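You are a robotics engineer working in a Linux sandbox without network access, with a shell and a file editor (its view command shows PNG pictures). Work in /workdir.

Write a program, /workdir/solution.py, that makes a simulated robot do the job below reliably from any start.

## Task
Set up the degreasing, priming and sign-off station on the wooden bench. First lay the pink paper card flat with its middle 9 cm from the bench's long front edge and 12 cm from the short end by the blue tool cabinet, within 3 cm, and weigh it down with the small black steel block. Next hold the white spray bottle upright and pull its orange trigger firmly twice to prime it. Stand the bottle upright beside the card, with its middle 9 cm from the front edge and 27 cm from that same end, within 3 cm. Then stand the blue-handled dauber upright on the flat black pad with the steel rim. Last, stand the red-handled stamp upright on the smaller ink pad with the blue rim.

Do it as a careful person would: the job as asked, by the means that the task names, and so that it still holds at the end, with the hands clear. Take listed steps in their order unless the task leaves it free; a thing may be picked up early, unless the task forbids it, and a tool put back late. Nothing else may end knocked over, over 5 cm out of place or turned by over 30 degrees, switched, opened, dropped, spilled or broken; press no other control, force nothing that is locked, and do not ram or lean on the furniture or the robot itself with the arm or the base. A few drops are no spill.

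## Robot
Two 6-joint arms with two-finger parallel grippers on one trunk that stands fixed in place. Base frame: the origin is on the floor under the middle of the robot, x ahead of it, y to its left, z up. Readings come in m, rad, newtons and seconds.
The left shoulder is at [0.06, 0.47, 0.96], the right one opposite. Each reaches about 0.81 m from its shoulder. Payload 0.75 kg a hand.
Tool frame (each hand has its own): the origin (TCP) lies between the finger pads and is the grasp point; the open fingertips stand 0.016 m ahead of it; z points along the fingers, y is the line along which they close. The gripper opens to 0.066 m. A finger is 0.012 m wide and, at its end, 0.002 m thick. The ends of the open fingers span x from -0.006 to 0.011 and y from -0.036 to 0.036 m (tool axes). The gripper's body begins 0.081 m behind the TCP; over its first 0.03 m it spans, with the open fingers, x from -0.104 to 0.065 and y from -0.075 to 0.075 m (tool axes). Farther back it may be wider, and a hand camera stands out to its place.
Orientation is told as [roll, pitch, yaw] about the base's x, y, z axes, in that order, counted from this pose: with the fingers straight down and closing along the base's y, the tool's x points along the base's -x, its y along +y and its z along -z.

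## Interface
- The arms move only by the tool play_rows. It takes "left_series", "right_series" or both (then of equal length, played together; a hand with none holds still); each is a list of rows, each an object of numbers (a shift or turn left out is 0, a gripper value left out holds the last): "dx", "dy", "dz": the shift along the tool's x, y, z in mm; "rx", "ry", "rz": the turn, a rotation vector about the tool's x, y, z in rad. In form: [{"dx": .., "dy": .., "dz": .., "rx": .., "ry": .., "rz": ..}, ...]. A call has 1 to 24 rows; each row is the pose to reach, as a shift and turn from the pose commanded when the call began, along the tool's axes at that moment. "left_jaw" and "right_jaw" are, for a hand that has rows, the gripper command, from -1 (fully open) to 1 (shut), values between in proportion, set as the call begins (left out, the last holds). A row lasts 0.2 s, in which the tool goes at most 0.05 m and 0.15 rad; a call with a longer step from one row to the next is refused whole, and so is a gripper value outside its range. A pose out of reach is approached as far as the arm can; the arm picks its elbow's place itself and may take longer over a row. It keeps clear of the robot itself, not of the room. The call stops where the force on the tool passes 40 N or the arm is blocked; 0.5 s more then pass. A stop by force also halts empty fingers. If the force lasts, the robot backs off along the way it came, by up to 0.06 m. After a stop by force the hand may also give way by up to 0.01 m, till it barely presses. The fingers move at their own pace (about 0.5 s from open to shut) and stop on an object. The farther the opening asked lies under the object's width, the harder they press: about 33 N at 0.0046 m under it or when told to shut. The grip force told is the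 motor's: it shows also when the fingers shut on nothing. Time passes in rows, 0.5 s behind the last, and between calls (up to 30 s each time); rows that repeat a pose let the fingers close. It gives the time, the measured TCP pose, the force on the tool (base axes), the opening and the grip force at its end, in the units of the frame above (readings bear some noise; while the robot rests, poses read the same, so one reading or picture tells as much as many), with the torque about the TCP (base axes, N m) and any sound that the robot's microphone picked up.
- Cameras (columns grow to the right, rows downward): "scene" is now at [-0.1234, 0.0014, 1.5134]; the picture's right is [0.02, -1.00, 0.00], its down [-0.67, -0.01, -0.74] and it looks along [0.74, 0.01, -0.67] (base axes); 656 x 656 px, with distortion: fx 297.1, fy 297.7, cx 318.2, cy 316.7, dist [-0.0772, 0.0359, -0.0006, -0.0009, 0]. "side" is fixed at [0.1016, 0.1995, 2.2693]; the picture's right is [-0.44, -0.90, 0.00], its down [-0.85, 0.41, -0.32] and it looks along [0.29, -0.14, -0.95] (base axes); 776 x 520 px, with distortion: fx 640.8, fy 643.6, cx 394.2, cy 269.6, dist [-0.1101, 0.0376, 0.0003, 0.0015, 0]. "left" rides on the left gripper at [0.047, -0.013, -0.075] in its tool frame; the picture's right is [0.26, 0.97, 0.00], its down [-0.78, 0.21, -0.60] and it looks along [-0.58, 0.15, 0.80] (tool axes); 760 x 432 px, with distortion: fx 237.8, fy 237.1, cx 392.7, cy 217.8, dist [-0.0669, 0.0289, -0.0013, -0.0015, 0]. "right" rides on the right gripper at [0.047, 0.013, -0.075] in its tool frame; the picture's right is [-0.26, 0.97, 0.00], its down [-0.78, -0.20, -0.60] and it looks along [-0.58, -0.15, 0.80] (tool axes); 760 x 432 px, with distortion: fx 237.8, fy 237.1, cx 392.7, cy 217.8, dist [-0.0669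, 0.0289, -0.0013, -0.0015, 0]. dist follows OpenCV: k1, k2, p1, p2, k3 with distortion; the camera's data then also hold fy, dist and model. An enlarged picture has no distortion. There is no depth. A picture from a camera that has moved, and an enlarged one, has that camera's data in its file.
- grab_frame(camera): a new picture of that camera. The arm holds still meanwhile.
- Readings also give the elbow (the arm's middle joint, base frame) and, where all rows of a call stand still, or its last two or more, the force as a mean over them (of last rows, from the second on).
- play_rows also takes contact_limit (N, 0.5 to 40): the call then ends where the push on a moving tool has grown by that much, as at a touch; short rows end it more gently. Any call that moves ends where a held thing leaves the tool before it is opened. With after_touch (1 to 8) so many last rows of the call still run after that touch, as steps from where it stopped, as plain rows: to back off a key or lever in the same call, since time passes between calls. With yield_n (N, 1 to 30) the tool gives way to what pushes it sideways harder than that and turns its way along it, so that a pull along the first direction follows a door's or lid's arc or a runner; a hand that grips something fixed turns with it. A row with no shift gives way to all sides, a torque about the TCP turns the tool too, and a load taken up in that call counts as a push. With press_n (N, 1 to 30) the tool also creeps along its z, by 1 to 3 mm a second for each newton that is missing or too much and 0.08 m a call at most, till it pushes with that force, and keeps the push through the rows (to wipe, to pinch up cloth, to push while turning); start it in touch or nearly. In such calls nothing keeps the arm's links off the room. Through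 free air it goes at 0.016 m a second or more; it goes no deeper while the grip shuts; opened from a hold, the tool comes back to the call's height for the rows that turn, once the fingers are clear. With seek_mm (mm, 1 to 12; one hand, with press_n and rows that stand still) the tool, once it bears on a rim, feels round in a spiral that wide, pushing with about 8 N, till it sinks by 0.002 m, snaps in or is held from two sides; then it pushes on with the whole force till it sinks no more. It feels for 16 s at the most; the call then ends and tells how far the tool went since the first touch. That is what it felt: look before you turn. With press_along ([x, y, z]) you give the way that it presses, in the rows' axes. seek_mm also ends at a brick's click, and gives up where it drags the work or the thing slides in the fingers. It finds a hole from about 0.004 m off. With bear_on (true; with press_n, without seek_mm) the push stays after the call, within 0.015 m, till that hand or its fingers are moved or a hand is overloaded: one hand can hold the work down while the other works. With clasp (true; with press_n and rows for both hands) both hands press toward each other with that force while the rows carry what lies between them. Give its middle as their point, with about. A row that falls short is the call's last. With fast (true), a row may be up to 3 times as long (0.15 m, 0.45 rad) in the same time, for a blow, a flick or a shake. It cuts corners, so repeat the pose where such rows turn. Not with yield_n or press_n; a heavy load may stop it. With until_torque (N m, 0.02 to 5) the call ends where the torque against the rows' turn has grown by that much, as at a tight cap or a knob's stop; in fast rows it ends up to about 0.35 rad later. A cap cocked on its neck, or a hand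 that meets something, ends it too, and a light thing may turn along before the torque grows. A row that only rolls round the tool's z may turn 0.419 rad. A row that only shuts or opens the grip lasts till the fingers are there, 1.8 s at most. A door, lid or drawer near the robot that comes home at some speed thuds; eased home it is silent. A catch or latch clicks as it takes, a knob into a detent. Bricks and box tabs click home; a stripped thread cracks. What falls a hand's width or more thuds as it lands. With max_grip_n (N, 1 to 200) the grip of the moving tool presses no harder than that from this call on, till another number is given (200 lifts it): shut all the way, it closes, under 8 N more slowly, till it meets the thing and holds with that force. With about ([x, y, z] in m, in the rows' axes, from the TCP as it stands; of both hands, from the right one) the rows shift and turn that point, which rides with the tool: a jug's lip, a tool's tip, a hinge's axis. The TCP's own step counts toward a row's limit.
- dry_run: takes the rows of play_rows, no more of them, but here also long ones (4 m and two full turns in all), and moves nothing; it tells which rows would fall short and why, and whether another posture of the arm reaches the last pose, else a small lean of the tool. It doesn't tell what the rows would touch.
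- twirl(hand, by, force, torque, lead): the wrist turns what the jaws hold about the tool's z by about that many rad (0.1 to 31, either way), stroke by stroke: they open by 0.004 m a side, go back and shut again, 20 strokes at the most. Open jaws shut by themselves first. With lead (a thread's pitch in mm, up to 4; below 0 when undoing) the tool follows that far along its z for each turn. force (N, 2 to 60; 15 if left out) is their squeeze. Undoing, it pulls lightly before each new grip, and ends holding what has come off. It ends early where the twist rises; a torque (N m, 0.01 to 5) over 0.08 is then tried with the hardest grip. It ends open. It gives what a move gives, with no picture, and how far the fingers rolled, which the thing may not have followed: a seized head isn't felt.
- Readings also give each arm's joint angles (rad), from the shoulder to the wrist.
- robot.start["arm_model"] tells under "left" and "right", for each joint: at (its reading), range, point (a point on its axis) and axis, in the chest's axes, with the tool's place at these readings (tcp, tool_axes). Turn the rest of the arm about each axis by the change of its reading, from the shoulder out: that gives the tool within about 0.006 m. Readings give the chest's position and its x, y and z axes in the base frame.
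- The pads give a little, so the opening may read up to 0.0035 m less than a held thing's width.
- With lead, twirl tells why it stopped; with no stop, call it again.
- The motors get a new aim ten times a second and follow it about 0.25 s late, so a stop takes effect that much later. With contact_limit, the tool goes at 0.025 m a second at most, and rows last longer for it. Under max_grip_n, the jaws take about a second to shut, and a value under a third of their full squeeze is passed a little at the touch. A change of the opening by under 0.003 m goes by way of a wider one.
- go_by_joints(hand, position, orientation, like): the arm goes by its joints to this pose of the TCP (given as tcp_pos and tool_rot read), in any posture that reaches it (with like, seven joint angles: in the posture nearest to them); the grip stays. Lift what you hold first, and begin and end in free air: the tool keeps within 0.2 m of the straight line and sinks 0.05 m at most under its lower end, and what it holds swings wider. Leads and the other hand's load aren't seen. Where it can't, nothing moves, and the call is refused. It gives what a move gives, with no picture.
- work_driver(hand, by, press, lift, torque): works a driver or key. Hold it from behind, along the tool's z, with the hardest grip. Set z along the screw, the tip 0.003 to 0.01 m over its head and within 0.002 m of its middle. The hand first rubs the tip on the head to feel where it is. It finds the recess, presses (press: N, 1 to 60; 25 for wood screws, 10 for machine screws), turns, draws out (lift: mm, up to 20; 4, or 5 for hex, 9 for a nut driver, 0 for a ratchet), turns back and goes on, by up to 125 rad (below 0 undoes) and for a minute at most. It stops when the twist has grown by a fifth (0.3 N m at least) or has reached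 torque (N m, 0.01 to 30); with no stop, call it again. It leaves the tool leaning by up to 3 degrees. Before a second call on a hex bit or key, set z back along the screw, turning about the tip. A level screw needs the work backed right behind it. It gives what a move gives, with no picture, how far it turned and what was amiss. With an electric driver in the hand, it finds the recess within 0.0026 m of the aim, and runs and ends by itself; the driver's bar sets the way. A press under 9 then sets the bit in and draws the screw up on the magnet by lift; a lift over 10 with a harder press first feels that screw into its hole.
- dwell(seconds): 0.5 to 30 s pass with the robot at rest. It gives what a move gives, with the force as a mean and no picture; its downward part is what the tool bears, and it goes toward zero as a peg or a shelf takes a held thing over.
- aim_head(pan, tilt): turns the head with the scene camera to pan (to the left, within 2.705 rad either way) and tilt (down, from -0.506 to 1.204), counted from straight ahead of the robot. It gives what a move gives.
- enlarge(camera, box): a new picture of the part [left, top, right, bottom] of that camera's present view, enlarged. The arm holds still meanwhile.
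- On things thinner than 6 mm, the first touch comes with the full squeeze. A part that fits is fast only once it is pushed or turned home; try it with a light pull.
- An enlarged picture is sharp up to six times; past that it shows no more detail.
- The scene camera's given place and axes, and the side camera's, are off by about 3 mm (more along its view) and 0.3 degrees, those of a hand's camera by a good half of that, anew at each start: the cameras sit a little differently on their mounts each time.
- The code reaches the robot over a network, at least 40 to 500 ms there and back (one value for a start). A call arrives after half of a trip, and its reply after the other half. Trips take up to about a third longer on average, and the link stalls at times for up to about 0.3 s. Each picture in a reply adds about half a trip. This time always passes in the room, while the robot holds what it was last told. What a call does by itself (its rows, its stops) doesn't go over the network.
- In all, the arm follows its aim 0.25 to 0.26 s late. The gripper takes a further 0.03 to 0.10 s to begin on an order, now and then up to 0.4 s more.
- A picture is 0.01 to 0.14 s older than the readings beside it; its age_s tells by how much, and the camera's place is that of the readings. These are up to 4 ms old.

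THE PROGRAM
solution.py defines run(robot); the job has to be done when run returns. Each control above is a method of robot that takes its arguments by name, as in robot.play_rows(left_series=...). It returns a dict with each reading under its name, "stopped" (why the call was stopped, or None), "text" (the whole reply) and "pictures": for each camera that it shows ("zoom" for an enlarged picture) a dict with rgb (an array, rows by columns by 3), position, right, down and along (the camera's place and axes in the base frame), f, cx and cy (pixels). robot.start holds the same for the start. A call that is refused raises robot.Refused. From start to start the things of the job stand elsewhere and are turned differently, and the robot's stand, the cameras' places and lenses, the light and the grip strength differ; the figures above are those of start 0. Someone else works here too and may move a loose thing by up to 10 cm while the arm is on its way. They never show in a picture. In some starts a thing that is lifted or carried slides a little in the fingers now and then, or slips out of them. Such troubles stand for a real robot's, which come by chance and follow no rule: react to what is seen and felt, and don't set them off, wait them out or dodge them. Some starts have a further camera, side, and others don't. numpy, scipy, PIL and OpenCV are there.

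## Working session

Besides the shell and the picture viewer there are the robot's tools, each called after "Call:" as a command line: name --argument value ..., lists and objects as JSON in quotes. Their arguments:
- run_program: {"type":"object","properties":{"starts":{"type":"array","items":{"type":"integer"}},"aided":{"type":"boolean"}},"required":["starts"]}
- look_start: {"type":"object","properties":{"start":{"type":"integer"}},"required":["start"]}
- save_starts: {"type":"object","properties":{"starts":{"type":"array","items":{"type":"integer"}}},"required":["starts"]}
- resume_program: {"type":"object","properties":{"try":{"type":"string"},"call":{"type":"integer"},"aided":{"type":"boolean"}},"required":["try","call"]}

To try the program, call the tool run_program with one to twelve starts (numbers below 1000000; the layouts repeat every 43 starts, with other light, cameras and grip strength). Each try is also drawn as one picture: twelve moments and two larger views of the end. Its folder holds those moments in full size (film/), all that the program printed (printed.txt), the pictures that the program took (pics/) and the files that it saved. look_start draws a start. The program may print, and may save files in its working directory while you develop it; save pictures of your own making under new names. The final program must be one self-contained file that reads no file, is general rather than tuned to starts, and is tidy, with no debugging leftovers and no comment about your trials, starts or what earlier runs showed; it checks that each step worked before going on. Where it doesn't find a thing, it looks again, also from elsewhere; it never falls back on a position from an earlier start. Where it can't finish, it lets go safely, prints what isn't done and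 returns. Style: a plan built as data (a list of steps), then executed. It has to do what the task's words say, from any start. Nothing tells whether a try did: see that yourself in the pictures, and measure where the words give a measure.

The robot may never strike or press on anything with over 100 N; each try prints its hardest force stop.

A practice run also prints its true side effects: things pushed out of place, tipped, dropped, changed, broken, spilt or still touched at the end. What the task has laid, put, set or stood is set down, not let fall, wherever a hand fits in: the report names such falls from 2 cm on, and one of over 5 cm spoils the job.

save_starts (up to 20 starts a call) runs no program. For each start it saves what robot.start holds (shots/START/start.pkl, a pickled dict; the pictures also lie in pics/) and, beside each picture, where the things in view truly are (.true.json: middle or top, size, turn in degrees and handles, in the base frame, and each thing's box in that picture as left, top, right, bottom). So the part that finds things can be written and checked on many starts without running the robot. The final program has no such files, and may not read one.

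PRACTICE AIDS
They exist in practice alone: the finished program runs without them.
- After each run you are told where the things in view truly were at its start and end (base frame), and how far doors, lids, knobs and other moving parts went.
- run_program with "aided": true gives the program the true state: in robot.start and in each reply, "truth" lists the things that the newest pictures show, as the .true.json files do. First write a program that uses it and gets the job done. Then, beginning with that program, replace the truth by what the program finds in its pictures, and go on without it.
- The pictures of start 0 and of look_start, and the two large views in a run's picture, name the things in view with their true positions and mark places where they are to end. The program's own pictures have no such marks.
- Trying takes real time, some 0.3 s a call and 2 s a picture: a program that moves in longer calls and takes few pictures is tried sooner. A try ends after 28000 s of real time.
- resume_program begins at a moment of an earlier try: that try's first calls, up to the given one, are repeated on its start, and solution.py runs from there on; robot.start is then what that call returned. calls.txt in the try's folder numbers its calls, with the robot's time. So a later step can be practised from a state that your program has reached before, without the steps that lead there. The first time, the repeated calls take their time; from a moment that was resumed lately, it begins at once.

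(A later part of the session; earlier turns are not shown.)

```bash
cd /workdir; cat dev/p3_things.py
```

```text
# ---------------------------------------------------------------- things

PLAIN_COLOURS = ("dark", "drab", "white")


@dataclass(eq=False)
class Thing:
    """A loose thing, described in its own frame, whose origin is the middle of its foot.

    parts: (colour, convex hull), from the bottom up.  boxes: (x range, y range, z range) that bound it.
    mark: (colour, height, width) of the patch by which it is first spotted.
    home: where it stood before the robot first took it.
    """
    name: str
    parts: list
    boxes: list
    mark: tuple
    symmetry: float = np.pi
    pose: Pose = None
    home: Pose = None

    def __post_init__(self):
        self.points = np.vstack([hull for _, hull in self.parts])
        self.height = self.points[:, 2].max()
        self.radius = length(self.points[:, :2]).max()
        self.flat = self.height < 0.02
        step = 0.012 if self.flat else 0.025
        self.skin = np.vstack([corners(*(np.linspace(low, high, int((high - low) / step) + 2) for low, high in box))
                               for box in self.boxes])

    def hulls(self, pose=None):
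        return [(pose or self.pose).apply(hull) for _, hull in self.parts]

    def blocks(self, pose=None):
        return [Block.spanning(pose or self.pose, *box) for box in self.boxes]

    def foot(self, pose=None):
        return Block.spanning(pose or self.pose, *self.boxes[0])


@dataclass
class Block:
    """A box that the arms must keep out of."""
    pose: Pose
    half: np.ndarray

    @staticmethod
    def spanning(frame, *ranges):
        return Block(frame * Pose(np.mean(ranges, axis=1)), np.ptp(ranges, axis=1) / 2)

    def distance(self, points):
        beyond = np.abs((points - self.pose.p) @ self.pose.R) - self.half
        return length(np.maximum(beyond, 0)) + np.minimum(beyond.max(-1), 0)

    def spacing(self, other):
        """The gap between two upright boxes seen from above; below zero, how far they overlap."""
        axes = np.hstack([self.pose.R[:2, :2], other.pose.R[:2, :2]])
        extent = sum(np.abs(axes.T @ box.pose.R[:2, :2]) @ box.half[:2] for box in (self, other))
        return (np.abs((other.pose.p - self.pose.p)[:2] @ axes) - extent).max()


def centred(size_x, size_y, bottom, top):
    return (-size_x / 2, size_x / 2), (-size_y / 2, size_y / 2), (bottom, top)


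def profile(outline, width):
    """A flat part of the bottle, from its outline in x and z."""
    return np.array([(x, y, z) for x, z in outline for y in (-width / 2, width / 2)])


def make_things():
    things = [
        Thing("card", [("pink", slab(0.127, 0.076, 0, 0.001))], [centred(0.127, 0.076, 0, 0.002)],
              ("pink", 0.001, 0.06)),
        Thing("bottle",
              [("white", rings((0, 0.047, 0.024), (0.01, 0.053, 0.029), (0.105, 0.053, 0.029), (0.13, 0.043, 0.026),
                               (0.186, 0.014))),
               ("white", rings((0.186, 0.0135), (0.213, 0.0135))),
               ("orange", profile([(0.030, 0.248), (0.040, 0.248), (0.047, 0.225), (0.040, 0.225)], 0.012)),
               ("orange", profile([(0.040, 0.225), (0.047, 0.225), (0.044, 0.201), (0.038, 0.201)], 0.012)),
               ("orange", rings((0.211, 0.0165), (0.229, 0.0165))),
               ("orange", rings((0.229, 0.011), (0.24, 0.011))),
               ("orange", profile([(0.044, 0.251), (0.058, 0.251), (0.058, 0.267), (0.044, 0.267)], 0.016)),
               ("white", profile([(-0.042, 0.23), (-0.035, 0.262), (-0.027, 0.269), (0.044, 0.27), (0.044, 0.248)],
                                 0.026))],
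              [centred(0.106, 0.058, 0, 0.13), centred(0.076, 0.048, 0.13, 0.16), centred(0.05, 0.036, 0.16, 0.185),
               centred(0.03, 0.03, 0.185, 0.23), ((0.034, 0.047), (-0.007, 0.007), (0.2, 0.25)),
               ((-0.042, 0.058), (-0.014, 0.014), (0.232, 0.27))],
              ("orange", 0.22, 0.024), symmetry=2 * np.pi),
        Thing("stamp",
              [("drab", slab(0.062, 0.03, 0, 0.022, 0.003)), ("red", rings((0.022, 0.0075), (0.058, 0.0075))),
               ("red", rings((0.055, 0.008), (0.061, 0.013), (0.071, 0.013), (0.077, 0.007)))],
              [centred(0.062, 0.03, 0, 0.023), centred(0.015, 0.015, 0.023, 0.056), centred(0.024, 0.024, 0.056, 0.078)],
              ("red", 0.066, 0.02)),
        Thing("dauber",
              [("drab", slab(0.038, 0.028, 0, 0.011, 0.001)), ("dark", slab(0.042, 0.032, 0.011, 0.02, 0.001)),
               ("blue", rings((0.02, 0.0108), (0.078, 0.0108), (0.083, 0.007)))],
              [centred(0.042, 0.032, 0, 0.022), centred(0.021, 0.021, 0.022, 0.085)], ("blue", 0.07, 0.018)),
        Thing("ink pad",
              [("blue", slab(0.09, 0.06, 0.001, 0.01, 0.003)), ("dark", slab(0.08, 0.05, 0.012, 0.013))],
              [centred(0.09, 0.06, 0, 0.014)], ("blue", 0.01, 0.09)),
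        Thing("primer pad",
              [(None, slab(0.1, 0.08, 0.001, 0.014, 0.003)), ("dark", slab(0.092, 0.072, 0.014, 0.019))],
              [centred(0.1, 0.08, 0, 0.019)], ("dark", 0.018, 0.07)),
        Thing("block",
              [("dark", np.vstack([slab(0.04, 0.03, 0.003, 0.022, 0.003), slab(0.034, 0.024, 0, 0.025)]))],
              [centred(0.04, 0.03, 0, 0.025)], ("dark", 0.014, 0.028)),
    ]
    return {thing.name: thing for thing in things}


class Silhouette:
    """Compares the picture around one place with how a thing would look there."""
    PIXELS = 26000

    def __init__(self, view, thing, pose, bench, others=(), slack=0.02):
        self.thing, self.eye = thing, view.pose.p
        offsets = pose.apply(thing.points) - self.eye
        along = unit(unit(offsets).mean(0))
        right = unit(np.cross(pose.R[:, 2] + [1e-3, 0, 0], along))
        self.axes = np.column_stack([right, np.cross(along, right), along])
        local = offsets @ self.axes
        depth = np.maximum(local[:, 2:], 0.03)
        self.low = np.clip(((local[:, :2] - slack) / depth).min(0), -1.5, 0)
        span = np.clip(((local[:, :2] + slack) / depth).max(0), 0, 1.5) - self.low
        self.focal = np.sqrt(self.PIXELS / span.prod())
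        u, v = np.meshgrid(*(low + np.arange(int(size * self.focal)) / self.focal for low, size in zip(self.low, span)))
        rays = np.stack([u, v, np.ones_like(u)], -1) @ self.axes.T
        self.colours, self.seen = view.balanced(self.eye + rays)
        behind = bench.inverse().apply(self.eye + rays * (bench.p[2] - self.eye[2]) / np.minimum(rays[..., 2:], -1e-3))
        self.on_bench = (behind[..., 0] > 0.002) & (behind[..., 1] > 0.002) & (behind[..., 0] < OVEN_FRONT - 0.005)
        self.nearest = np.full(u.shape, np.inf, np.float32)
        hulls = [hull for other in others if other.height > 0.005 for hull in other.hulls()]
        for hull in sorted(hulls, key=self.range_of, reverse=True):
            self.paint(self.nearest, hull, self.range_of(hull))
        self.cues, self.telling = [], []
        self.gains = np.zeros((len(thing.parts) + 1, *u.shape), np.float32)
        for gain, (colour, hull) in zip(self.gains[1:], thing.parts):
            self.cues.append(cue(colour, self.colours) if colour else np.full(u.shape, 0.5))
            visible = self.seen & (self.nearest > self.range_of(pose.apply(hull)) + (0.2 if thing.flat else 0.0))
            gain[:] = (2 * self.cues[-1] - 1) * visible
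            if colour in PLAIN_COLOURS:
                visible &= self.on_bench & np.isinf(self.nearest)
                gain[:] = 0.5 * np.where(visible, gain, np.minimum(gain, 0))
            self.telling.append(visible)
        self.index = np.arange(u.size)
        ranges = [self.range_of(hull) for hull in thing.hulls(pose)]
        self.order = range(len(ranges)) if thing.flat else np.argsort(ranges)[::-1].tolist()

    def range_of(self, hull):
        return float(length(hull.mean(0) - self.eye))

    def paint(self, image, hull, value):
        local = (hull - self.eye) @ self.axes
        if local[:, 2].min() > 0.005:
            pixels = np.clip((local[:, :2] / local[:, 2:] - self.low) * self.focal, -3e3, 3e3)
            cv2.fillConvexPoly(image, cv2.convexHull((pixels * 16).astype(np.int32)), value, shift=4)

    def labels(self, pose):
        labels = np.zeros(self.seen.shape, np.uint8)
        hulls = self.thing.hulls(pose)
        for number in self.order:
            self.paint(labels, hulls[number], number + 1)
        return labels

    def score(self, pose):
        return self.gains.ravel()[self.labels(pose).ravel() * np.int64(self.index.size) + self.index].sum()

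    def climb(self, pose, twists, scales):
        """Tries the twists, in ever smaller steps, for as long as they make the thing fit better."""
        best = self.score(pose)
        moves = [sign * twist for twist in twists for sign in (1, -1)]
        for scale in scales:
            for _ in range(12):
                before = best
                for move in moves:
                    trial = pose.nudged(move * scale)
                    score = self.score(trial)
                    if score > best:
                        best, pose = score, trial
                if best == before:
                    break
        return best, pose

    def sighting(self, pose):
        labels = self.labels(pose)
        samples = {}
        for number, (colour, _) in enumerate(self.thing.parts):
            values = self.cues[number][(labels == number + 1) & self.telling[number]]
            samples[colour] = np.r_[samples.get(colour, []), values]
        area = max((labels > 0).sum(), 1)
        shares = [values.mean() for colour, values in samples.items() if colour and len(values) > 0.04 * area]
        halo = (cv2.dilate(labels, np.ones((17, 17))) > 0) & (cv2.dilate(labels, np.ones((7, 7))) == 0)
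        halo &= self.seen & self.on_bench & np.isinf(self.nearest)
        spill = cue(self.thing.mark[0], self.colours[halo]).mean() if halo.sum() > 20 else 0.0
        return Sighting(pose, min(shares, default=0.0) - spill, sum(map(len, samples.values())) / area)


@dataclass
class Sighting:
    """A pose, how well the thing there explains the picture (1 at best), and what part of it is in view."""
    pose: Pose
    fit: float
    in_view: float


SLIDES = np.array([[1, 0, 0, 0, 0, 0], [0, 1, 0, 0, 0, 0], [0.7, 0.7, 0, 0, 0, 0], [0.7, -0.7, 0, 0, 0, 0],
                   [0, 0, 0, 0, 0, 30]]) * 0.001


def fit_thing(view, thing, guess, bench, others, any_turn=False):
    """Where near the guess the thing best fits the picture."""
    silhouette = Silhouette(view, thing, guess, bench, others)
    turns = np.arange(0, thing.symmetry, np.pi / 4) if any_turn else [0.0]
    starts = [silhouette.climb(guess.nudged(np.r_[0, 0, 0, UP * angle]), SLIDES, (8, 3)) for angle in turns]
    pose = max(starts, key=lambda start: start[0])[1]
    silhouette = Silhouette(view, thing, pose, bench, others, slack=0.012)
    pose = silhouette.climb(pose, SLIDES, (3, 1.2, 0.5))[1]
    return silhouette.sighting(pose)


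def spot(view, thing, bench, others, level, near=None):
    """Places on the bench where the picture shows a patch like the thing's mark, the likeliest first."""
    colour, height, width = thing.mark
    cell = 0.003
    xs, ys = np.arange(-0.03, 0.33, cell), np.arange(-0.01, 0.98, cell)
    points = level_grid(bench.shifted(UP * (level + height)), xs, ys)
    colours, seen = view.covered([hull for other in others for hull in other.hulls()], 2).balanced(points)
    like = cue(colour, colours) * seen
    size = int(width / cell) | 1
    strength = cv2.blur(like, (size, size)) - 0.7 * cv2.blur(like, (2 * size + 1, 2 * size + 1))
    strength[(xs < 0.0) | (xs > 0.32)] = strength[:, ys < 0.005] = 0
    if near is not None:
        strength[length(points[..., :2] - near[:2]) > 0.15] = 0
    places = []
    while len(places) < 4 and strength.max() > 0.04:
        place = points[np.unravel_index(strength.argmax(), strength.shape)]
        places.append(place - UP * height)
        strength[length(points - place) < max(width, 0.03)] = 0
    return places
```

```bash
cd /workdir; cat dev/p4_arm.py
```

```text
# ---------------------------------------------------------------- arms

OPEN = 0.066
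FINGERTIP = np.array([0.003, 0.0, 0.016])
RIGHT_CAMERA = np.array([0.047, 0.0127, -0.0755])
# Cross-sections of a finger: z, x from, x to, thickness.
FINGER_SECTIONS = (0.016, -0.002, 0.008, 0.002), (-0.037, -0.017, 0.028, 0.027), (-0.075, -0.024, 0.034, 0.032)
# Spheres that bound the hand: x, y, z, radius. A finger's y counts from its pad.
FINGER_SPHERES = np.array(
    [(0.003, 0.002, 0.013, 0.003), (0.003, 0.0045, 0.004, 0.005)]
    + [(x, r, z, r) for z, r, xs in ((-0.008, 0.006, (-0.002, 0.009)), (-0.022, 0.008, (-0.005, 0.014)),
                                     (-0.038, 0.011, (-0.007, 0.018)), (-0.058, 0.012, (-0.011, 0.004, 0.02)))
       for x in xs])
HAND_SPHERES = np.array(
    [(x, y, -0.09, 0.022) for x in (-0.012, 0.018) for y in (-0.06, -0.03, 0.0, 0.03, 0.06)]
    + [(0.049, y, -0.083, 0.018) for y in (-0.013, 0.013)]
    + [(-0.088, 0, -0.125, 0.036), (-0.045, 0, -0.12, 0.022)]
    + [(0, 0, -0.125, 0.032), (0, 0, -0.16, 0.035), (0, 0, -0.2, 0.042)])


def finger_spheres(gap):
    one = FINGER_SPHERES + [0, gap / 2, 0, 0]
    return np.vstack([one, one * [1, -1, 1, 1]])


def finger_hulls(gap):
    return [np.vstack([corners((low, high), (side * gap / 2, side * (gap / 2 + thickness)), (z,))
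                       for z, low, high, thickness in FINGER_SECTIONS]) for side in (1, -1)]


def tool_turn(heading, tilt, camera_on_top):
    """The fingers lean `tilt` from straight down toward `heading` and close along a level line."""
    return turn(UP * heading) @ turn([0, -tilt, 0]) @ FINGERS_DOWN @ turn(UP * np.pi * camera_on_top)


def between(start, end, step=0.004):
    """A stack of poses along the straight line from start to end, both included."""
    twist = start.twist_to(end)
    twists = np.linspace(0, twist, int(max(length(twist[:3]), 0.2 * length(twist[3:])) / step) + 2)
    return Pose(start.p + twists[:, :3], turn(twists[:, 3:]) @ start.R)


class Link:
    """The robot's controls, its latest readings, and the number of clicks that it has heard."""

    def __init__(self, robot):
        self.robot, self.readings, self.clicks = robot, robot.start, 0

    def call(self, control, **arguments):
        try:
            reply = getattr(self.robot, control)(**arguments)
        except self.robot.Refused as refusal:
            raise Trouble(f"{control} was refused: {refusal}") from refusal
        if "left_tcp_pos" in reply:
            self.readings = reply
        self.clicks += str(reply.get("heard")).count("click")
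        return reply

    def picture(self, camera, box=None):
        if box is None:
            return View(self.call("grab_frame", camera=camera)["pictures"][camera])
        return View(self.call("enlarge", camera=camera, box=box)["pictures"]["zoom"])


class Arm:
    """One arm. Its joints and poses are the true ones: the readings, put right by what its camera has shown."""
    LOW = np.array([-0.9, -0.75, 0.5, -2.6, 0.22, -2.96])
    HIGH = np.array([1.7, 1.15, 2.4, 2.6, 1.85, 2.96])
    FRICTION_LAG = np.array([3, 12, 8, 5, 4, 4.5]) * 0.001
    GIVE = np.array([0.0, 5.5, 6, 20, 12, 0.0]) * 0.001
    REST = np.array([-0.3, -0.6, 1.85, 0.0, 1.6, 0.0])

    def __init__(self, link, side):
        self.link, self.side = link, side
        self.mirror = np.diag([1.0, -1.0 if side == "left" else 1.0, 1.0])
        start = link.readings
        model = start["arm_model"][side]
        _, shoulder, _, elbow, _, wrist, _ = np.array(model["point"])
        self.shoulder = shoulder + start["chest position"]
        self.upper, self.fore = length(elbow - shoulder), length(wrist - elbow)
        self.hand = length(model["tcp"] - wrist)
        self.crook = np.arccos(unit(elbow - shoulder) @ unit(wrist - elbow)) - model["at"][3]
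        self.mount = Pose(self.mirror @ RIGHT_CAMERA, self.read_pose().R.T @ View(start["pictures"][side]).pose.R)
        self.error = np.zeros(9)
        self.error_spread = np.diag(np.repeat([0.012, 0.04, 0.006], 3) ** 2)
        self.command, self.slack = self.joints, np.zeros(6)
        self.last_fix = None
        self.wood = WOOD_TINT * 230
        self.held, self.grip, self.held_gap = None, None, 0.0

    # Kinematics. The left arm is the mirror image of the right one.

    def chain(self, joints):
        """Elbow, wrist and tool places from the shoulder, and the tool's axes, for one or many sets of joints."""
        q = np.atleast_2d(joints)
        forearm = Rotation.from_euler("ZY", np.c_[q[:, 0], q[:, 1] + q[:, 2]])
        elbow = Rotation.from_euler("ZY", np.c_[q[:, 0], q[:, 1] - self.crook]).apply(UP * self.upper)
        wrist = elbow + forearm.apply(UP * self.fore)
        axes = (forearm * Rotation.from_euler("ZYZ", q[:, 3:])).as_matrix()
        tcp = wrist + axes[:, :, 2] * self.hand
        return elbow @ self.mirror, wrist @ self.mirror, tcp @ self.mirror, self.mirror @ axes @ self.mirror

    def bare_pose(self, joints):
        _, _, tcp, axes = self.chain(joints)
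        return Pose(self.shoulder + tcp[0], axes[0])

    def bare_joints(self, poses):
        """One set of joints for each pose of a stack."""
        axes = self.mirror @ poses.R.reshape(-1, 3, 3) @ self.mirror
        wrist = (poses.p - self.shoulder) @ self.mirror - self.hand * axes[:, :, 2]
        reach = length(wrist)
        bend = np.arccos(np.clip((reach ** 2 - self.upper ** 2 - self.fore ** 2) / (2 * self.upper * self.fore), -1, 1))
        heading = np.arctan2(wrist[:, 1], wrist[:, 0])
        lean = (np.arccos(wrist[:, 2] / reach)
                - np.arctan2(self.fore * np.sin(bend), self.upper + self.fore * np.cos(bend)))
        w = Rotation.from_euler("ZY", np.c_[heading, lean + bend]).inv().as_matrix() @ axes
        return np.c_[heading, lean + self.crook, bend - self.crook, np.arctan2(w[:, 1, 2], w[:, 0, 2]),
                     np.arccos(np.clip(w[:, 2, 2], -1, 1)), np.arctan2(w[:, 2, 1], -w[:, 2, 0])]

    def pose_at(self, joints):
        return self.bare_pose(joints).shifted(self.error[6:])

    def joints_for(self, poses):
        return self.bare_joints(poses.shifted(-self.error[6:]))

    def rates(self, joints):
        """The tool's twist for a turn of each joint."""
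        here = self.bare_pose(joints)
        return np.array([here.twist_to(self.bare_pose(joints + step)) for step in np.eye(6) * 1e-4]).T / 1e-4

    def leeway(self, joints):
        """How far the joints are from the ends of their ranges."""
        read = joints - self.error[:6]
        return np.minimum(read - self.LOW, self.HIGH - read).min(-1)

    def trace(self, poses, leeway=-0.05):
        """The joints for a chain of poses, or None if the arm cannot follow it."""
        path = self.joints_for(poses)
        smooth = len(path) < 2 or np.abs(np.diff(path, axis=0)).max() < 0.5
        return path if smooth and self.leeway(path).min() > leeway else None

    def outward(self, poses, lean):
        """The poses, moved outward where needed so that the upper arm, now at `lean`, never rises under a load."""
        joints = self.joints_for(poses)
        wrists = self.chain(joints)[1]
        slant = np.maximum.accumulate(np.maximum(joints[:, 1], lean)) - self.crook
        drop = self.upper * np.cos(slant) - wrists[:, 2]
        reach = self.upper * np.sin(slant) + np.sqrt(np.maximum(self.fore ** 2 - drop ** 2, 0))
        return poses.shifted(wrists * [1, 1, 0] * (reach / length(wrists[:, :2]) - 1)[:, None])

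    def spheres(self, joints, extra=np.empty((0, 4))):
        """Middles and radii of spheres about the links, the hand and `extra` ones in the tool's frame."""
        elbow, wrist, tcp, axes = self.chain(joints)
        on_tool = np.vstack([HAND_SPHERES, extra])
        upper = elbow[:, None] * np.linspace(0.4, 0.8, 3)[:, None]
        fore = elbow[:, None] + (wrist - elbow)[:, None] * np.linspace(0, 0.85, 6)[:, None]
        middles = np.concatenate([upper, fore, tcp[:, None] + on_tool[:, :3] @ axes.transpose(0, 2, 1)], axis=1)
        return middles + self.shoulder + self.error[6:], np.r_[np.full(9, 0.048), on_tool[:, 3]]

    # Readings.

    def read_pose(self):
        readings = self.link.readings
        axes = Rotation.from_euler("xyz", readings[f"{self.side}_tool_rot"]).as_matrix() @ FINGERS_DOWN
        return Pose(np.array(readings[f"{self.side}_tcp_pos"]), axes)

    @property
    def joints(self):
        return self.bare_joints(self.read_pose())[0] + self.error[:6]

    @property
    def pose(self):
        return self.pose_at(self.joints)

    @property
    def gap(self):
        return max(self.link.readings[f"{self.side}_finger_gap"], 0.0)

    @property
    def sag(self):
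        """By how much the joints' aims lead them, apart from friction: this is what bears a load."""
        return self.command - self.slack - (self.joints - self.error[:6])

    def friction_lag(self, joints):
        """By how much each joint trails its aim when it turns back, and when it turns forward."""
        back = -self.FRICTION_LAG
        back[1] = self.FRICTION_LAG[1] - np.clip(0.08 * length(self.chain(joints)[2][0, :2]), 0.024, 0.046)
        return back, self.FRICTION_LAG

    def bearing(self, weight):
        """The sag with which the arm bears this weight where it is now."""
        return weight * self.GIVE * self.rates(self.joints)[2]

    def track_load(self):
        """Keeps the held thing's pose up to date, and makes sure that it is still there."""
        thing = self.held
        if thing:
            thing.pose = self.pose * self.grip.inverse()
            if self.gap < 0.4 * self.held_gap:
                self.held = None
                raise Trouble(f"the {thing.name} slipped out of the hand")

    def picture(self):
        """A picture from the hand, placed where the hand is thought to be."""
        view = self.link.picture(self.side)
        view.pose, view.wood = self.pose * self.mount, self.wood
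        return view.covered([self.pose.apply(hull) for hull in finger_hulls(self.gap)])

    def look(self, grain, clutter):
        """A picture from the hand at its true place; None if the bench's grain fits neither here nor lately nearby.

        `clutter` are the hulls of things that may hide the bench.
        """
        view, joints, expected = self.picture(), self.joints, self.pose
        bare = view.covered(clutter)
        bare.balance_on(grain.bench)
        view.wood = self.wood = bare.wood
        matched = grain.match(bare, expected)
        travel = np.minimum(np.abs(joints - self.last_fix), 1.0) if self.last_fix is not None else np.ones(6)
        if matched is None:
            return view if travel.max() < 0.6 else None
        found, covariance = matched
        spread = self.error_spread + np.diag(np.r_[(0.002 + 0.006 * travel) * [1, 1, 1, 2, 2, 2], [0.001] * 3] ** 2)
        rates = np.c_[self.rates(joints), np.eye(6, 3)]
        gain = spread @ rates.T @ np.linalg.inv(rates @ spread @ rates.T + covariance)
        self.error = self.error + gain @ expected.twist_to(found)
        self.error_spread, self.last_fix = spread - gain @ rates @ spread, joints
        self.track_load()
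        return view.placed(self.pose * self.mount)

    # Moves.

    def play(self, path, speed=0.2, sag=None):
        """Follows a path of joints from where the arm is. Gives the reason if it was stopped, else None.

        The aims lead the joints by their friction and by the present sag, which changes to `sag` if that is given.
        """
        path = np.vstack([self.joints, path]) - self.error[:6]
        _, _, tcp, axes = self.chain(path)
        turned = Rotation.from_matrix(axes[1:] @ axes[:-1].transpose(0, 2, 1)).magnitude()
        rows_needed = np.max([length(np.diff(tcp, axis=0)) / (0.2 * speed), turned / min(0.12, speed),
                              np.abs(np.diff(path, axis=0)).max(1) / 0.2], axis=0)
        progress = np.r_[0, np.cumsum(rows_needed + 1e-6)]
        count = max(int(progress[-1]) + 1, 2 if sag is None else 6)
        steps = np.array([np.interp(np.linspace(0, progress[-1], count + 1)[1:], progress, joint) for joint in path.T]).T
        for chunk in np.array_split(steps, (count + 21) // 22):
            previous, slack, aims = self.joints - self.error[:6], self.slack, [self.command]
            for step, lead in zip(chunk, np.linspace(self.sag, self.sag if sag is None else sag, len(chunk) + 1)[1:]):
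                slack, previous = np.clip(slack + 6 * (step - previous), *self.friction_lag(step)), step
                stride = self.bare_pose(aims[-1]).twist_to(self.bare_pose(step + lead + slack))
                parts = int(max(length(stride[:3]) / 0.046, length(stride[3:]) / 0.14)) + 1
                aims += list(np.linspace(aims[-1], step + lead + slack, parts + 1)[1:])
            for first in range(1, len(aims), 24):
                reason = self.send(aims[first:first + 24], slack)
                if reason:
                    return reason
        return None

    def send(self, aims, slack):
        """Plays one row for each set of joint aims. Gives the reason if the call was stopped, else None."""
        origin = self.bare_pose(self.command).inverse()
        rows = [dict(zip(("dx", "dy", "dz", "rx", "ry", "rz"), np.r_[row.p * 1000, turn_vector(row.R)].tolist()))
                for row in (origin * self.bare_pose(aim) for aim in aims)]
        reply = self.link.call("play_rows", **{f"{self.side}_series": rows})
        reason = reply["stopped"] or next((key for key in reply if "out of reach" in key), None)
        self.command, self.slack = (self.joints - self.error[:6], np.zeros(6)) if reason else (aims[-1], slack)
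        self.track_load()
        return reason

    def follow(self, path, speed=0.2, sag=None):
        reason = self.play(path, speed, sag)
        if reason:
            raise Trouble(f"the {self.side} arm was stopped: {reason}")

    def line_to(self, pose):
        path = self.trace(between(self.pose, pose), leeway=-0.08)
        if path is None:
            raise Trouble(f"the {self.side} arm cannot go straight there")
        return path[1:]

    def move(self, pose, speed=0.06, sag=None):
        self.follow(self.line_to(pose), speed, sag)

    def settle(self, pose, within, blocked_at=0.03):
        """Goes straight to the pose and corrects until it is that near, along x, y and z. Backs off if it is blocked."""
        start, sag = self.pose, self.sag
        for _ in range(4):
            self.move(pose)
            miss = self.pose.p - pose.p
            if length(miss / within) < 1:
                return
            if length(miss) > blocked_at:
                self.move(start, sag=sag)
                raise Trouble(f"something is in the way of the {self.side} hand")

    def set_gap(self, gap):
        self.link.call("play_rows", **{f"{self.side}_series": [{}], f"{self.side}_jaw": 1 - 2 * gap / OPEN})
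```

```bash
cd /workdir; cat dev/p5_room.py
```

```text
# ---------------------------------------------------------------- the room

GOOD_FIT = 0.42
FREE_MARGIN = 0.025
SEEN, HIDDEN, GONE = "seen", "hidden", "gone"


class Room:
    """What is known of the bench and of the things on it, and where that leaves the arms free to go."""

    def __init__(self, robot):
        self.link = Link(robot)
        self.arms = {side: Arm(self.link, side) for side in ("left", "right")}
        self.things = make_things()
        self.head = View(robot.start["pictures"]["scene"])
        self.bench, self.grain = None, None
        self.fixed = [("trunk", Block.spanning(Pose(np.zeros(3)), *TRUNK))]
        self.random = np.random.default_rng(1)
        self.finished, self.setbacks, self.pulls = [], 0, 0

    def other(self, arm):
        return self.arms["left" if arm.side == "right" else "right"]

    def holder(self, thing):
        return next((arm for arm in self.arms.values() if arm.held is thing), None)

    def known(self, *but):
        """The things whose places are known."""
        return [thing for thing in self.things.values() if thing.pose is not None and thing not in but]

    def loose(self, *but):
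        return [thing for thing in self.known(*but) if not self.holder(thing)]

    def obstacles(self, *but):
        """Names and boxes of all that is in the room, apart from the arms."""
        return self.fixed + [(thing.name, block) for thing in self.known(*but) for block in thing.blocks()]

    # Looking.

    def zoom(self, points):
        """An enlarged picture of these points from the head, with the arms marked as hiding what is behind them."""
        pixels = self.head.project(points)
        half = np.clip(np.ptp(pixels, axis=0).max() / 2, 54, 320)
        middle = np.clip((pixels.min(0) + pixels.max(0)) / 2, half, np.array(self.head.rgb.shape[1::-1]) - half)
        view = self.link.picture("scene", [int(edge) for edge in (*(middle - half), *(middle + half))])
        for arm in self.arms.values():
            self.hide(view, arm)
        if self.bench:
            view.balance_on(self.bench)
        return view

    @staticmethod
    def hide(view, arm):
        middles, radii = arm.spheres(arm.joints, finger_spheres(arm.gap))
        depths = (middles[0] - view.pose.p) @ view.pose.R[:, 2]
        for pixel, radius, depth in zip(view.project(middles[0]), radii + 0.012, depths):
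            if depth > radius:
                cv2.circle(view.hidden, pixel.astype(int).tolist(), int(view.focal[0] * radius / depth), 1, -1)

    def zoom_on_bench(self, start=0.0, end=0.88):
        return self.zoom(self.bench.apply(corners((-0.02, 0.3), (start - 0.01, end), (0.0,))))

    def zoom_on(self, thing):
        return self.zoom(thing.pose.apply(thing.points * 1.2))

    def find_bench(self):
        for pan, tilt in (None, None), (0.0, 0.75), (-0.2, 0.85), (0.2, 0.65):
            if pan is not None:
                self.link.call("aim_head", pan=pan, tilt=tilt)
                self.head = self.link.picture("scene")
            try:
                return find_bench(self.zoom(corners(*WORK_SPACE)))
            except Trouble:
                continue
        raise Trouble("the bench was not found")

    def survey(self):
        """Draws both arms back, then finds the bench, maps its grain and finds the things."""
        for arm in self.arms.values():
            arm.follow([np.r_[arm.joints[0], arm.REST[1:]], arm.REST])
        self.bench = self.find_bench()
        self.fixed += [(name, Block.spanning(self.bench, *ranges)) for name, ranges in FURNISHINGS.items()]
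        self.grain = GrainMap(self.bench)
        self.take_stock()

    def take_stock(self):
        """Finds all loose things anew from the head, and from the hands what is then still missing."""
        overview = self.zoom_on_bench()
        close_views = [self.zoom_on_bench(start, start + 0.3) for start in (0.0, 0.29, 0.58)]
        for view in (*close_views, overview):
            self.grain.add(view)
        for thing in self.loose():
            thing.pose = upright([*thing.pose.p[:2], self.support(thing, thing.pose.p)], thing.pose.yaw)
        missing = [thing for thing in self.things.values()
                   if not self.holder(thing) and (thing.pose is None or self.recheck(overview, thing) == GONE)]
        for thing in missing:
            thing.pose = None
        for thing in missing:
            self.update(thing, self.search(overview, thing))
        for view, thing in itertools.product(close_views, self.loose()):
            if view.sample(thing.pose.apply(thing.points)[None])[1].mean() > 0.7:
                self.recheck(view, thing)
        for thing in missing:
            self.scout(thing)

    def support(self, thing, place):
        """The height of whatever the thing would stand on at this place."""
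        tops = [other.height for other in self.loose(thing)
                if other.flat and not thing.flat and other.blocks()[0].distance(np.r_[place[:2], other.pose.p[2]]) < 1e-3]
        return self.bench.p[2] + max(tops, default=0.0)

    def search(self, view, thing, near=None):
        """The best sighting of the thing anywhere in the picture, or near a place; None if there is none."""
        others = self.known(thing)
        sightings = []
        for place in spot(view, thing, self.bench, others, 0.0, near):
            guess = upright([*place[:2], self.support(thing, place)], 0.0)
            sighting = fit_thing(view, thing, guess, self.bench, others, any_turn=True)
            x, y, _ = self.bench.inverse().apply(sighting.pose.p)
            if 0 < x < OVEN_FRONT - 0.015 and y > 0 and sighting.in_view > 0.3:
                sightings.append(sighting)
        best = max(sightings, key=lambda sighting: sighting.fit * np.sqrt(sighting.in_view), default=None)
        return best if best and best.fit > 0.7 * GOOD_FIT else None

    @staticmethod
    def update(thing, sighting):
        if sighting:
            thing.pose = sighting.pose
        return bool(sighting)

    def recheck(self, view, thing):
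        """Puts the thing's place right from the picture. Tells whether it was SEEN, HIDDEN or GONE."""
        sighting = fit_thing(view, thing, thing.pose, self.bench, self.known(thing))
        if sighting.in_view < 0.05:
            return HIDDEN
        if sighting.in_view < 0.35:
            if sighting.fit > GOOD_FIT:
                return SEEN if length(sighting.pose.p - thing.pose.p) < 0.006 else HIDDEN
            return SEEN if self.update(thing, self.search(view, thing, near=thing.pose.p)) else HIDDEN
        if sighting.fit < GOOD_FIT:
            elsewhere = self.search(view, thing, near=thing.pose.p)
            sighting = elsewhere if elsewhere and elsewhere.fit > max(GOOD_FIT, sighting.fit + 0.15) else None
        return SEEN if self.update(thing, sighting) else GONE

    def look(self, arm):
        """A picture from this hand at its true place; None if the picture leaves that place in doubt."""
        return arm.look(self.grain, [hull for thing in self.known() for hull in thing.hulls()])

    def look_at(self, arm, thing):
        """Rechecks the thing from the hand."""
        view = self.look(arm)
        return self.recheck(view, thing) if view else HIDDEN

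    def take_bearings(self, arm, joints):
        """Finds out where the hand truly is, from places near these joints that show it much of the bench."""
        grain = self.grain.points[::12, ::12][self.grain.known[::12, ::12] > 0]
        view = arm.picture()
        trials = joints + self.random.uniform(-0.5, 0.5, (400, 6))
        trials = trials[(arm.leeway(trials) > 0.08) & (self.clearance(arm, trials, arm.gap) > 0.06)]
        shown = []
        for trial in trials:
            eye = arm.pose_at(trial) * arm.mount
            shown.append((view.placed(eye).sample(grain[None])[1] & (length(grain - eye.p) < 0.42)).sum())
        for trial in trials[np.argsort(shown)[:-4:-1]]:
            self.travel(arm, trial)
            if self.look(arm):
                return
        raise Trouble(f"the {arm.side} hand cannot tell where it is")

    def look_from(self, arm, joints):
        """Goes to these joints and looks from the hand, after taking bearings if need be."""
        for bearings_first in (True,) if arm.last_fix is None else (False, True):
            if bearings_first:
                self.take_bearings(arm, joints)
            self.travel(arm, joints)
            view = self.look(arm)
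            if view:
                return view
        raise Trouble(f"the {arm.side} hand cannot tell where it is")

    def scout(self, thing):
        """Looks for a thing that the head does not show from the hands, high over the bench."""
        for along, heading in itertools.product((0.15, 0.4, 0.65), (0.0, 0.7, -0.7)):
            if thing.pose is not None:
                return
            vantage = Pose(self.bench.apply([0.03, along - 0.15 * heading, 0.33]), tool_turn(heading, 0.9, True))
            arm = min(self.arms.values(), key=lambda arm: length(arm.shoulder - vantage.p) + 9 * bool(arm.held))
            joints = arm.trace(vantage, 0.0)
            if joints is not None and self.clearance(arm, joints, OPEN)[0] > FREE_MARGIN:
                arm.set_gap(OPEN)
                self.travel(arm, joints[0])
                self.update(thing, self.search(self.look(arm) or arm.picture(), thing))
                self.park(arm)

    # Keeping clear.

    def clearance(self, arm, joints, gap, near=(), moved=None):
        """How far the arm keeps from everything at each set of joints.

        The fingers may come close to what `near` names. `moved` is a thing that will have left its present place.
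        """
        middles, radii = arm.spheres(joints, finger_spheres(gap))
        body = len(radii) - 2 * len(FINGER_SPHERES)
        radii[:body] += 0.003
        clear = np.full(len(middles), np.inf)
        for name, block in self.obstacles(moved, arm.held):
            part = slice(body if name in near else None)
            clear = np.minimum(clear, (block.distance(middles[:, part]) - radii[part]).min(1))
        other = self.other(arm)
        if np.abs(other.joints - other.REST).max() > 0.2:
            theirs, their_radii = other.spheres(other.joints, finger_spheres(other.gap))
            apart = length(middles[:, :, None] - theirs[0]) - radii[:, None] - their_radii
            clear = np.minimum(clear, apart.min((1, 2)))
        return clear

    def route(self, arm, goal):
        """A free way for the empty hand to these joints, found by growing a tree from each end."""
        start, weights = arm.joints, np.array([0.5, 0.5, 0.4, 0.15, 0.2, 0.08])
        ends = np.array([start, goal])
        end_clearances = np.minimum(self.clearance(arm, ends, arm.gap) - 0.003, FREE_MARGIN)

        def is_free(a, b):
            path = np.linspace(a, b, int(length((b - a) * weights) / 0.012) + 2)
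            from_ends = length((path[:, None] - ends) * weights)
            needed = np.minimum((end_clearances + 0.15 * from_ends).min(1), FREE_MARGIN)
            return (self.clearance(arm, path, arm.gap) > needed).all()

        def branch(tree, index):
            return [] if index is None else branch(tree, tree[index][1]) + [tree[index][0]]

        def nearest(tree, joints):
            return int(np.argmin([length((node - joints) * weights) for node, _ in tree]))

        trees, path = ([(start, None)], [(goal, None)]), [start, goal] if is_free(start, goal) else None
        for count in range(0 if path else 600):
            tree, far_tree = trees[count % 2], trees[1 - count % 2]
            aim = np.clip(ends[self.random.integers(2)] + self.random.normal(size=6) * [0.4, 0.5, 0.4, 0.7, 0.5, 0.7],
                          arm.LOW + 0.1, arm.HIGH - 0.1)
            index = nearest(tree, aim)
            stride = aim - tree[index][0]
            node = tree[index][0] + stride * min(1.0, self.random.uniform(0.04, 0.25) / length(stride * weights))
            if is_free(tree[index][0], node):
                tree.append((node, index))
                far_index = nearest(far_tree, node)
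                if is_free(node, far_tree[far_index][0]):
                    path = branch(tree, len(tree) - 1) + branch(far_tree, far_index)[::-1]
                    path = path[::-1] if count % 2 else path
                    break
        if path is None:
            raise Trouble(f"no free way was found for the {arm.side} arm")
        path = np.vstack([np.linspace(a, b, 8) for a, b in zip(path, path[1:])])
        for _ in range(40 if len(path) > 8 else 0):
            i, j = np.sort(self.random.choice(len(path), 2, replace=False))
            if is_free(path[i], path[j]):
                path[i:j + 1] = np.linspace(path[i], path[j], j - i + 1)
        return path[1:]

    def travel(self, arm, goal):
        if np.abs(arm.joints - goal).max() > 0.06:
            arm.follow(self.route(arm, goal))

    def park(self, arm):
        self.travel(arm, arm.REST)
```

```bash
cd /workdir; cat dev/p6_handle.py
```

```text
# ---------------------------------------------------------------- planning a move

STAND_OFF = Pose(np.array([0.0, 0.0, -0.06]))
DRAW_BACK = Pose(np.array([0.0, 0.0, -0.045]))
UNDERFOOT = ("bench", "card")
ALL_ROUND = tuple(range(0, 360, 10))
DETOURS = 0, 0.015, -0.015, 0.03, -0.03, 0.06, -0.06, 0.1, -0.1


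@dataclass
class Hold:
    """How a thing is held, and how high over the bench it is carried.

    The fingers meet it at `height` on its axis, or `spots` beside that, with the TCP `depth` short of the axis.
    They come from one of the `headings` and `tilts`, in degrees. `weight` is given for a thing that bends the arm.
    """
    height: float
    depth: float
    width: float
    tilts: tuple
    headings: tuple
    lifts: tuple = (0.02, 0.028, 0.04)
    cameras_on_top: tuple = (False, True)
    spots: tuple = (0.0,)
    weight: float = 0.0

    def grips(self):
        """A stack of poses of the tool in the thing's frame."""
        turns = [tool_turn(np.radians(heading), np.radians(tilt), on_top)
                 for heading, tilt, on_top in itertools.product(self.headings, self.tilts, self.cameras_on_top)]
        return stack([Pose(np.array([0, spot, self.height]) - axes @ [FINGERTIP[0], 0, self.depth], axes)
                      for axes in turns for spot in self.spots])

    @property
    def opening(self):
        return min(self.width + 0.028, OPEN)

    @property
    def release(self):
        return min(self.width + 0.018, OPEN)


HOLDS = {
    "card": Hold(0.001, 0.016, 0.004, (30,), ALL_ROUND, (0.0,), (False,), (0.0, -0.016, 0.016)),
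    "block": Hold(0.015, 0.006, 0.03, (0, 15, 30, 45), (0, 180)),
    "ink pad": Hold(0.008, 0.011, 0.06, (0, 15, 30), (0, 180)),
    "stamp": Hold(0.066, 0.002, 0.026, (15, 30, 38, 45, 52, 60, 66, 75), ALL_ROUND),
    "dauber": Hold(0.062, 0.002, 0.022, (15, 30, 45, 60), ALL_ROUND),
    "bottle": Hold(0.194, 0.004, 0.027, (80, 90), (-30, -20, -10, 0, 10, 20, 30, 172, 180, 188), (0.024, 0.042),
                   (True,), weight=6.0),
}


@dataclass
class Move:
    """Which arm takes a thing in which grip, where it is to be left, and the joints that bring it above there."""
    arm: Arm
    grip: Pose
    goal: Pose
    path: np.ndarray = None


def comfort(room, arm, tools, gap, back=STAND_OFF, near=(), moved=None, weight=0.0):
    """How well the arm can work at each of a stack of tool poses, about 1 at best; minus infinity where it cannot."""
    keys = np.c_[tools.p, tools.R[:, 0], tools.R[:, 2]].round(4) + 0.0
    _, distinct, copies = np.unique(keys, axis=0, return_index=True, return_inverse=True)
    tools = tools[distinct]
    at, before = arm.joints_for(tools), arm.joints_for(tools * back)
    looking_down = -tools.R[:, 2] @ arm.mount.R[:, 2]
    leeway = np.minimum(arm.leeway(at), arm.leeway(before))
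    able = (leeway > 0.03) & (np.abs(at - before).max(1) < 1.0) & (looking_down > 0.2)
    clear = np.zeros(len(at))
    if able.any():
        clear[able] = np.minimum(room.clearance(arm, at[able], gap, (*near, *UNDERFOOT), moved),
                                 room.clearance(arm, before[able], gap, near, moved))
    strain = ramp(at[:, 2], 1.2, 0.7) * (0.1 + 0.2 * weight)
    score = 0.5 * ramp(clear, 0, 0.03) + 0.25 * ramp(leeway, 0, 0.3) + 0.25 * ramp(looking_down, 0.2, 0.85) - strain
    return np.where(clear > 0.003, score, -np.inf)[copies.ravel()]


def keeps_clear(clearances, margin):
    """Whether a way with these clearances keeps its margin, as far as its two ends allow."""
    widening = 0.001 * np.arange(len(clearances)) - 0.002
    needed = np.minimum(clearances[0] + widening, (clearances[-1] + widening)[::-1])
    return (clearances > np.minimum(needed, margin)).all()


def elbow_room(room, thing, pose):
    """How far the thing at this pose is from the others that stand as high, and from the furnishings."""
    others = [other.foot() for other in room.known(thing)
              if other.name not in UNDERFOOT and other.pose.p[2] + other.height > pose.p[2] + 0.003]
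    others += [block for name, block in room.fixed if name in ("oven", "jug", "cup")]
    return min(thing.foot(pose).spacing(other) for other in others)


def free_ways(room, thing, goal, lift):
    """Stacks of poses that take the thing at this height over the bench to above the goal, touching nothing."""
    level = max(max(room.support(thing, thing.pose.p), goal.p[2]) + min(lift, 0.017), room.bench.p[2] + lift)
    first, last = (upright([*pose.p[:2], level], pose.yaw) for pose in (thing.pose, goal))
    blocks = [block for name, block in room.obstacles(thing) if name not in UNDERFOOT]
    half_way = first.nudged(first.twist_to(last) / 2)
    aside = unit(np.cross(UP, last.p - first.p + [1e-6, 0, 0]))
    ways = []
    for detour in DETOURS:
        via = half_way.shifted(aside * detour)
        if not detour or room.bench.inverse().apply(via.p)[:2].min() > 0.035:
            poses = stack([*between(first, via, 0.008), *between(via, last, 0.008)[1:]])
            skin = (poses[:, None] * Pose(thing.skin)).p
            close = [block for block in blocks if block.distance(poses.p).min() < thing.radius + thing.height + 0.02]
            clearances = np.min([block.distance(skin).min(1) for block in close] + [np.ones(len(skin))], axis=0)
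            if keeps_clear(clearances, 0.006 if lift == 0 else 0.012):
                ways.append(poses)
    return ways


def path_along(room, thing, move, way):
    """The joints with which the move's arm takes the thing along this way; None if it cannot."""
    arm, hold = move.arm, HOLDS[thing.name]
    tools = way * move.grip
    if hold.weight:
        wanted, tools = tools[-1], arm.outward(tools, arm.joints_for(thing.pose * move.grip)[0, 1])
        if length(tools[-1].p - wanted.p) > 0.006:
            return None
    path = arm.trace(tools, 0.0)
    if path is None:
        return None
    clearances = room.clearance(arm, path, hold.width, UNDERFOOT, thing)
    return path if clearances.min() > 0 and keeps_clear(clearances, 0.012) else None


def rated_moves(room, thing, arm, grips, goals):
    """(score, number of the goal, Move) for all grips and goals at which this arm can take and leave the thing."""
    hold, places = HOLDS[thing.name], stack([goal for goal, _ in goals])
    taking = (np.ones(1) if arm.held is thing else
              comfort(room, arm, thing.pose * grips, hold.opening, near=[thing.name], weight=hold.weight))
    grips, taking = grips[np.isfinite(taking)], taking[np.isfinite(taking)]
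    if not len(taking):
        return []
    taking = taking + room.random.normal(size=len(taking)) * min(0.08 * room.setbacks, 0.2)
    goal_index, grip_index = np.indices((len(goals), len(taking))).reshape(2, -1)
    tools = places[goal_index] * grips[grip_index]
    leaving = comfort(room, arm, tools, hold.release, DRAW_BACK, moved=thing, weight=hold.weight)
    swing = np.abs(arm.joints_for(tools) - arm.joints_for(thing.pose * grips)[grip_index]).max(1)
    scores = (np.minimum(leaving, taking[grip_index]) + (leaving + taking[grip_index]) / 2 - 0.06 * swing
              + np.array([liking for _, liking in goals])[goal_index])
    return [(scores[n], goal_index[n], Move(arm, grips[grip_index[n]], places[goal_index[n]]))
            for n in np.flatnonzero(np.isfinite(scores) & (swing < 2.6))]


def choose_move(room, thing, goals, arms=None, grips=None):
    """The best way to take the thing to one of the goals, which are (pose, liking) pairs."""
    hold, holder = HOLDS[thing.name], room.holder(thing)
    arms, grips = ([holder], holder.grip[None]) if holder else (arms or room.arms.values(), grips or hold.grips())
    goals = [(goal, liking) for goal, liking in goals if elbow_room(room, thing, goal) > 0.004]
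    choices = sorted((choice for arm in arms if goals for choice in rated_moves(room, thing, arm, grips, goals)),
                     key=lambda choice: -choice[0])
    ranks = np.unique(np.geomspace(1, len(choices), 70).round().astype(int)) if choices else []
    for lift in hold.lifts:
        ways = {}
        for _, number, move in (choices[rank - 1] for rank in ranks):
            if number not in ways:
                ways[number] = free_ways(room, thing, move.goal, lift)
            for way in ways[number]:
                move.path = path_along(room, thing, move, way)
                if move.path is not None:
                    return move
    raise Trouble(f"no way was found to move the {thing.name}")


def goals_about(place, yaws, shifts=(), cost=12.0):
    """Goals at this place and at these distances round it, liked the less the farther off they are."""
    offsets = [np.zeros(3)] + [turn(UP * angle)[:, 0] * shift for shift in shifts for angle in np.arange(8) * np.pi / 4]
    return [(upright(place + offset, yaw), -cost * length(offset)) for offset in offsets for yaw in yaws]


# ---------------------------------------------------------------- picking up and setting down

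def reach_for(room, thing, move, clear_by=0.0):
    """Brings the open hand to its grip. Tells False, with the hand still clear, if the thing has been moved."""
    arm, gap, planned = move.arm, HOLDS[thing.name].opening, thing.pose
    room.park(room.other(arm))
    far = arm.joints_for(stack([thing.pose * move.grip * Pose(STAND_OFF.p * share) for share in (2.0, 1.5, 1.0)]))
    usable = (arm.leeway(far) > 0) & (np.abs(far - far[-1]).max(1) < 1.0)
    if abs(arm.gap - gap) > 0.004:
        arm.set_gap(gap)
    view = room.look_from(arm, far[np.argmax(np.minimum(room.clearance(arm, far, gap), 0.04) * usable)])
    for share, within, blocked_at in (0.9, 0.007, 0.03), (0.35, 0.0025, 0.02), (clear_by, 0.002, 0.008):
        sight = room.recheck(view, thing) if view else room.look_at(arm, thing)
        if sight == GONE:
            thing.pose = None
        if sight == GONE or (sight == HIDDEN and share > 0.3):
            raise Trouble(f"the {arm.side} hand does not see the {thing.name}")
        change, view = planned.twist_to(thing.pose), None
        if length(change[:3]) > 0.015 or length(change[3:]) > 0.35:
            return False
        arm.settle(thing.pose * move.grip * Pose(STAND_OFF.p * share), within, blocked_at)
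    return True


def approach(room, thing, choose, clear_by=0.0):
    """Brings a hand to the thing as `choose()` says, anew if the thing gets moved, and gives that Move."""
    for _ in range(4):
        move = choose()
        if reach_for(room, thing, move, clear_by):
            return move
    raise Trouble(f"the {thing.name} does not stay in its place")


def pick_up(room, thing, choose):
    """Grips the thing and lifts it, unless it is held already, and gives the Move that takes it on from there."""
    if room.holder(thing):
        return choose()
    hold, move = HOLDS[thing.name], approach(room, thing, choose)
    arm, thing.home = move.arm, thing.home or thing.pose
    arm.set_gap(0.0)
    if abs(arm.gap - hold.width) > 0.008:
        arm.set_gap(hold.opening)
        raise Trouble(f"the grip on the {thing.name} failed")
    in_hand = arm.pose.inverse() * thing.pose
    arm.grip = in_hand.shifted([0, -in_hand.apply(UP * hold.height)[1], 0]).inverse()
    arm.held, arm.held_gap = thing, arm.gap
    lifted = between(arm.pose, arm.pose.shifted(UP * hold.lifts[0]))
    if hold.weight:
        arm.follow(arm.joints_for(arm.outward(lifted, arm.joints[1])), 0.04, sag=arm.sag + arm.bearing(hold.weight))
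    else:
        arm.move(lifted[-1])
    return choose_move(room, thing, [(move.goal, 0.0)])


def carry(move):
    move.arm.follow(move.path, 0.1)


def set_down(room, arm, goal=None):
    """Lowers the held thing until it stands, at the goal or else right below, then lets go and draws back."""
    thing, hold = arm.held, HOLDS[arm.held.name]
    if goal is None:
        goal = upright([*thing.pose.p[:2], room.support(thing, thing.pose.p)], thing.pose.yaw)
    else:
        arm.settle(goal.shifted(UP * 0.012) * arm.grip, np.array([0.0025, 0.0025, 0.01]))
    sag = arm.sag - arm.bearing(hold.weight)
    arm.move(goal.shifted(UP * -0.004) * arm.grip, 0.025, sag=sag)
    thing.pose, arm.held = upright([*thing.pose.p[:2], goal.p[2]], thing.pose.yaw), None
    arm.set_gap(hold.release)
    arm.move(arm.pose * DRAW_BACK, sag=sag)
    if room.look_at(arm, thing) != SEEN:
        room.park(arm)
        room.take_stock()


def shift(room, thing, choose):
    """Takes the thing to the goal that `choose()` picks."""
    move = pick_up(room, thing, choose)
    carry(move)
    if HOLDS[thing.name].weight:
        set_down(room, move.arm)
    else:
        room.look(move.arm)
        set_down(room, move.arm, move.goal)


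def set_aside(room, thing, kept_free=()):
    """Takes the thing to the nearest roomy spot that is clear of these boxes."""
    spots = level_grid(room.bench, np.arange(0.04, 0.29, 0.02), np.arange(0.04, 0.8, 0.02)).reshape(-1, 3)
    goals = []
    for place in spots[length(spots - thing.pose.p) < 0.3]:
        goal = upright(place, thing.pose.yaw)
        foot = thing.foot(goal)
        spacing = min(elbow_room(room, thing, goal), *(foot.spacing(block) for block in (*kept_free, room.things["card"].foot())))
        if spacing > 0.015 and room.bench.inverse().apply(goal.apply(thing.points))[:, :2].min() > 0.0:
            goals.append((goal, 15 * min(spacing, 0.045) - 3 * length(place - thing.pose.p)))
    goals = sorted(goals, key=lambda goal: -goal[1])[:16]
    goals += [(goal.nudged(np.r_[0, 0, 0, UP * angle]), liking - 0.1) for goal, liking in goals for angle in (-0.5, 0.5)]
    shift(room, thing, lambda: choose_move(room, thing, goals))


def make_way(room, thing, choose, *spared):
    """Sets aside as few things as it takes for `choose()` to find a way to move the thing."""
    movable = [other for other in room.loose(thing, *spared, *room.finished)
               if other.name in ("stamp", "dauber", "block", "ink pad") and length(other.pose.p - thing.pose.p) < 0.4]
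    for blockers in (some for count in range(4) for some in itertools.combinations(movable, count)):
        poses = [blocker.pose for blocker in blockers]
        try:
            for blocker in blockers:
                blocker.pose = None
            move = choose()
        except Trouble:
            continue
        finally:
            for blocker, pose in zip(blockers, poses):
                blocker.pose = pose
        swept = [thing.foot(move.arm.pose_at(joints) * move.grip.inverse()) for joints in move.path[::3]]
        for blocker in blockers:
            set_aside(room, blocker, [*swept, thing.foot(move.goal), *kept_for_later(room)])
        return
    raise Trouble(f"no way was found to move the {thing.name}")


def kept_for_later(room):
    """Boxes round the bottle's way to its place and round the ink pad's own place."""
    bottle, pad = room.things["bottle"], room.things["ink pad"]
    goal = upright(room.bench.apply([*BOTTLE_PLACE, 0]), bottle.pose.yaw)
    return [bottle.foot(pose) for pose in between(bottle.pose, goal, 0.04)] + [pad.foot(pad.home)]
```

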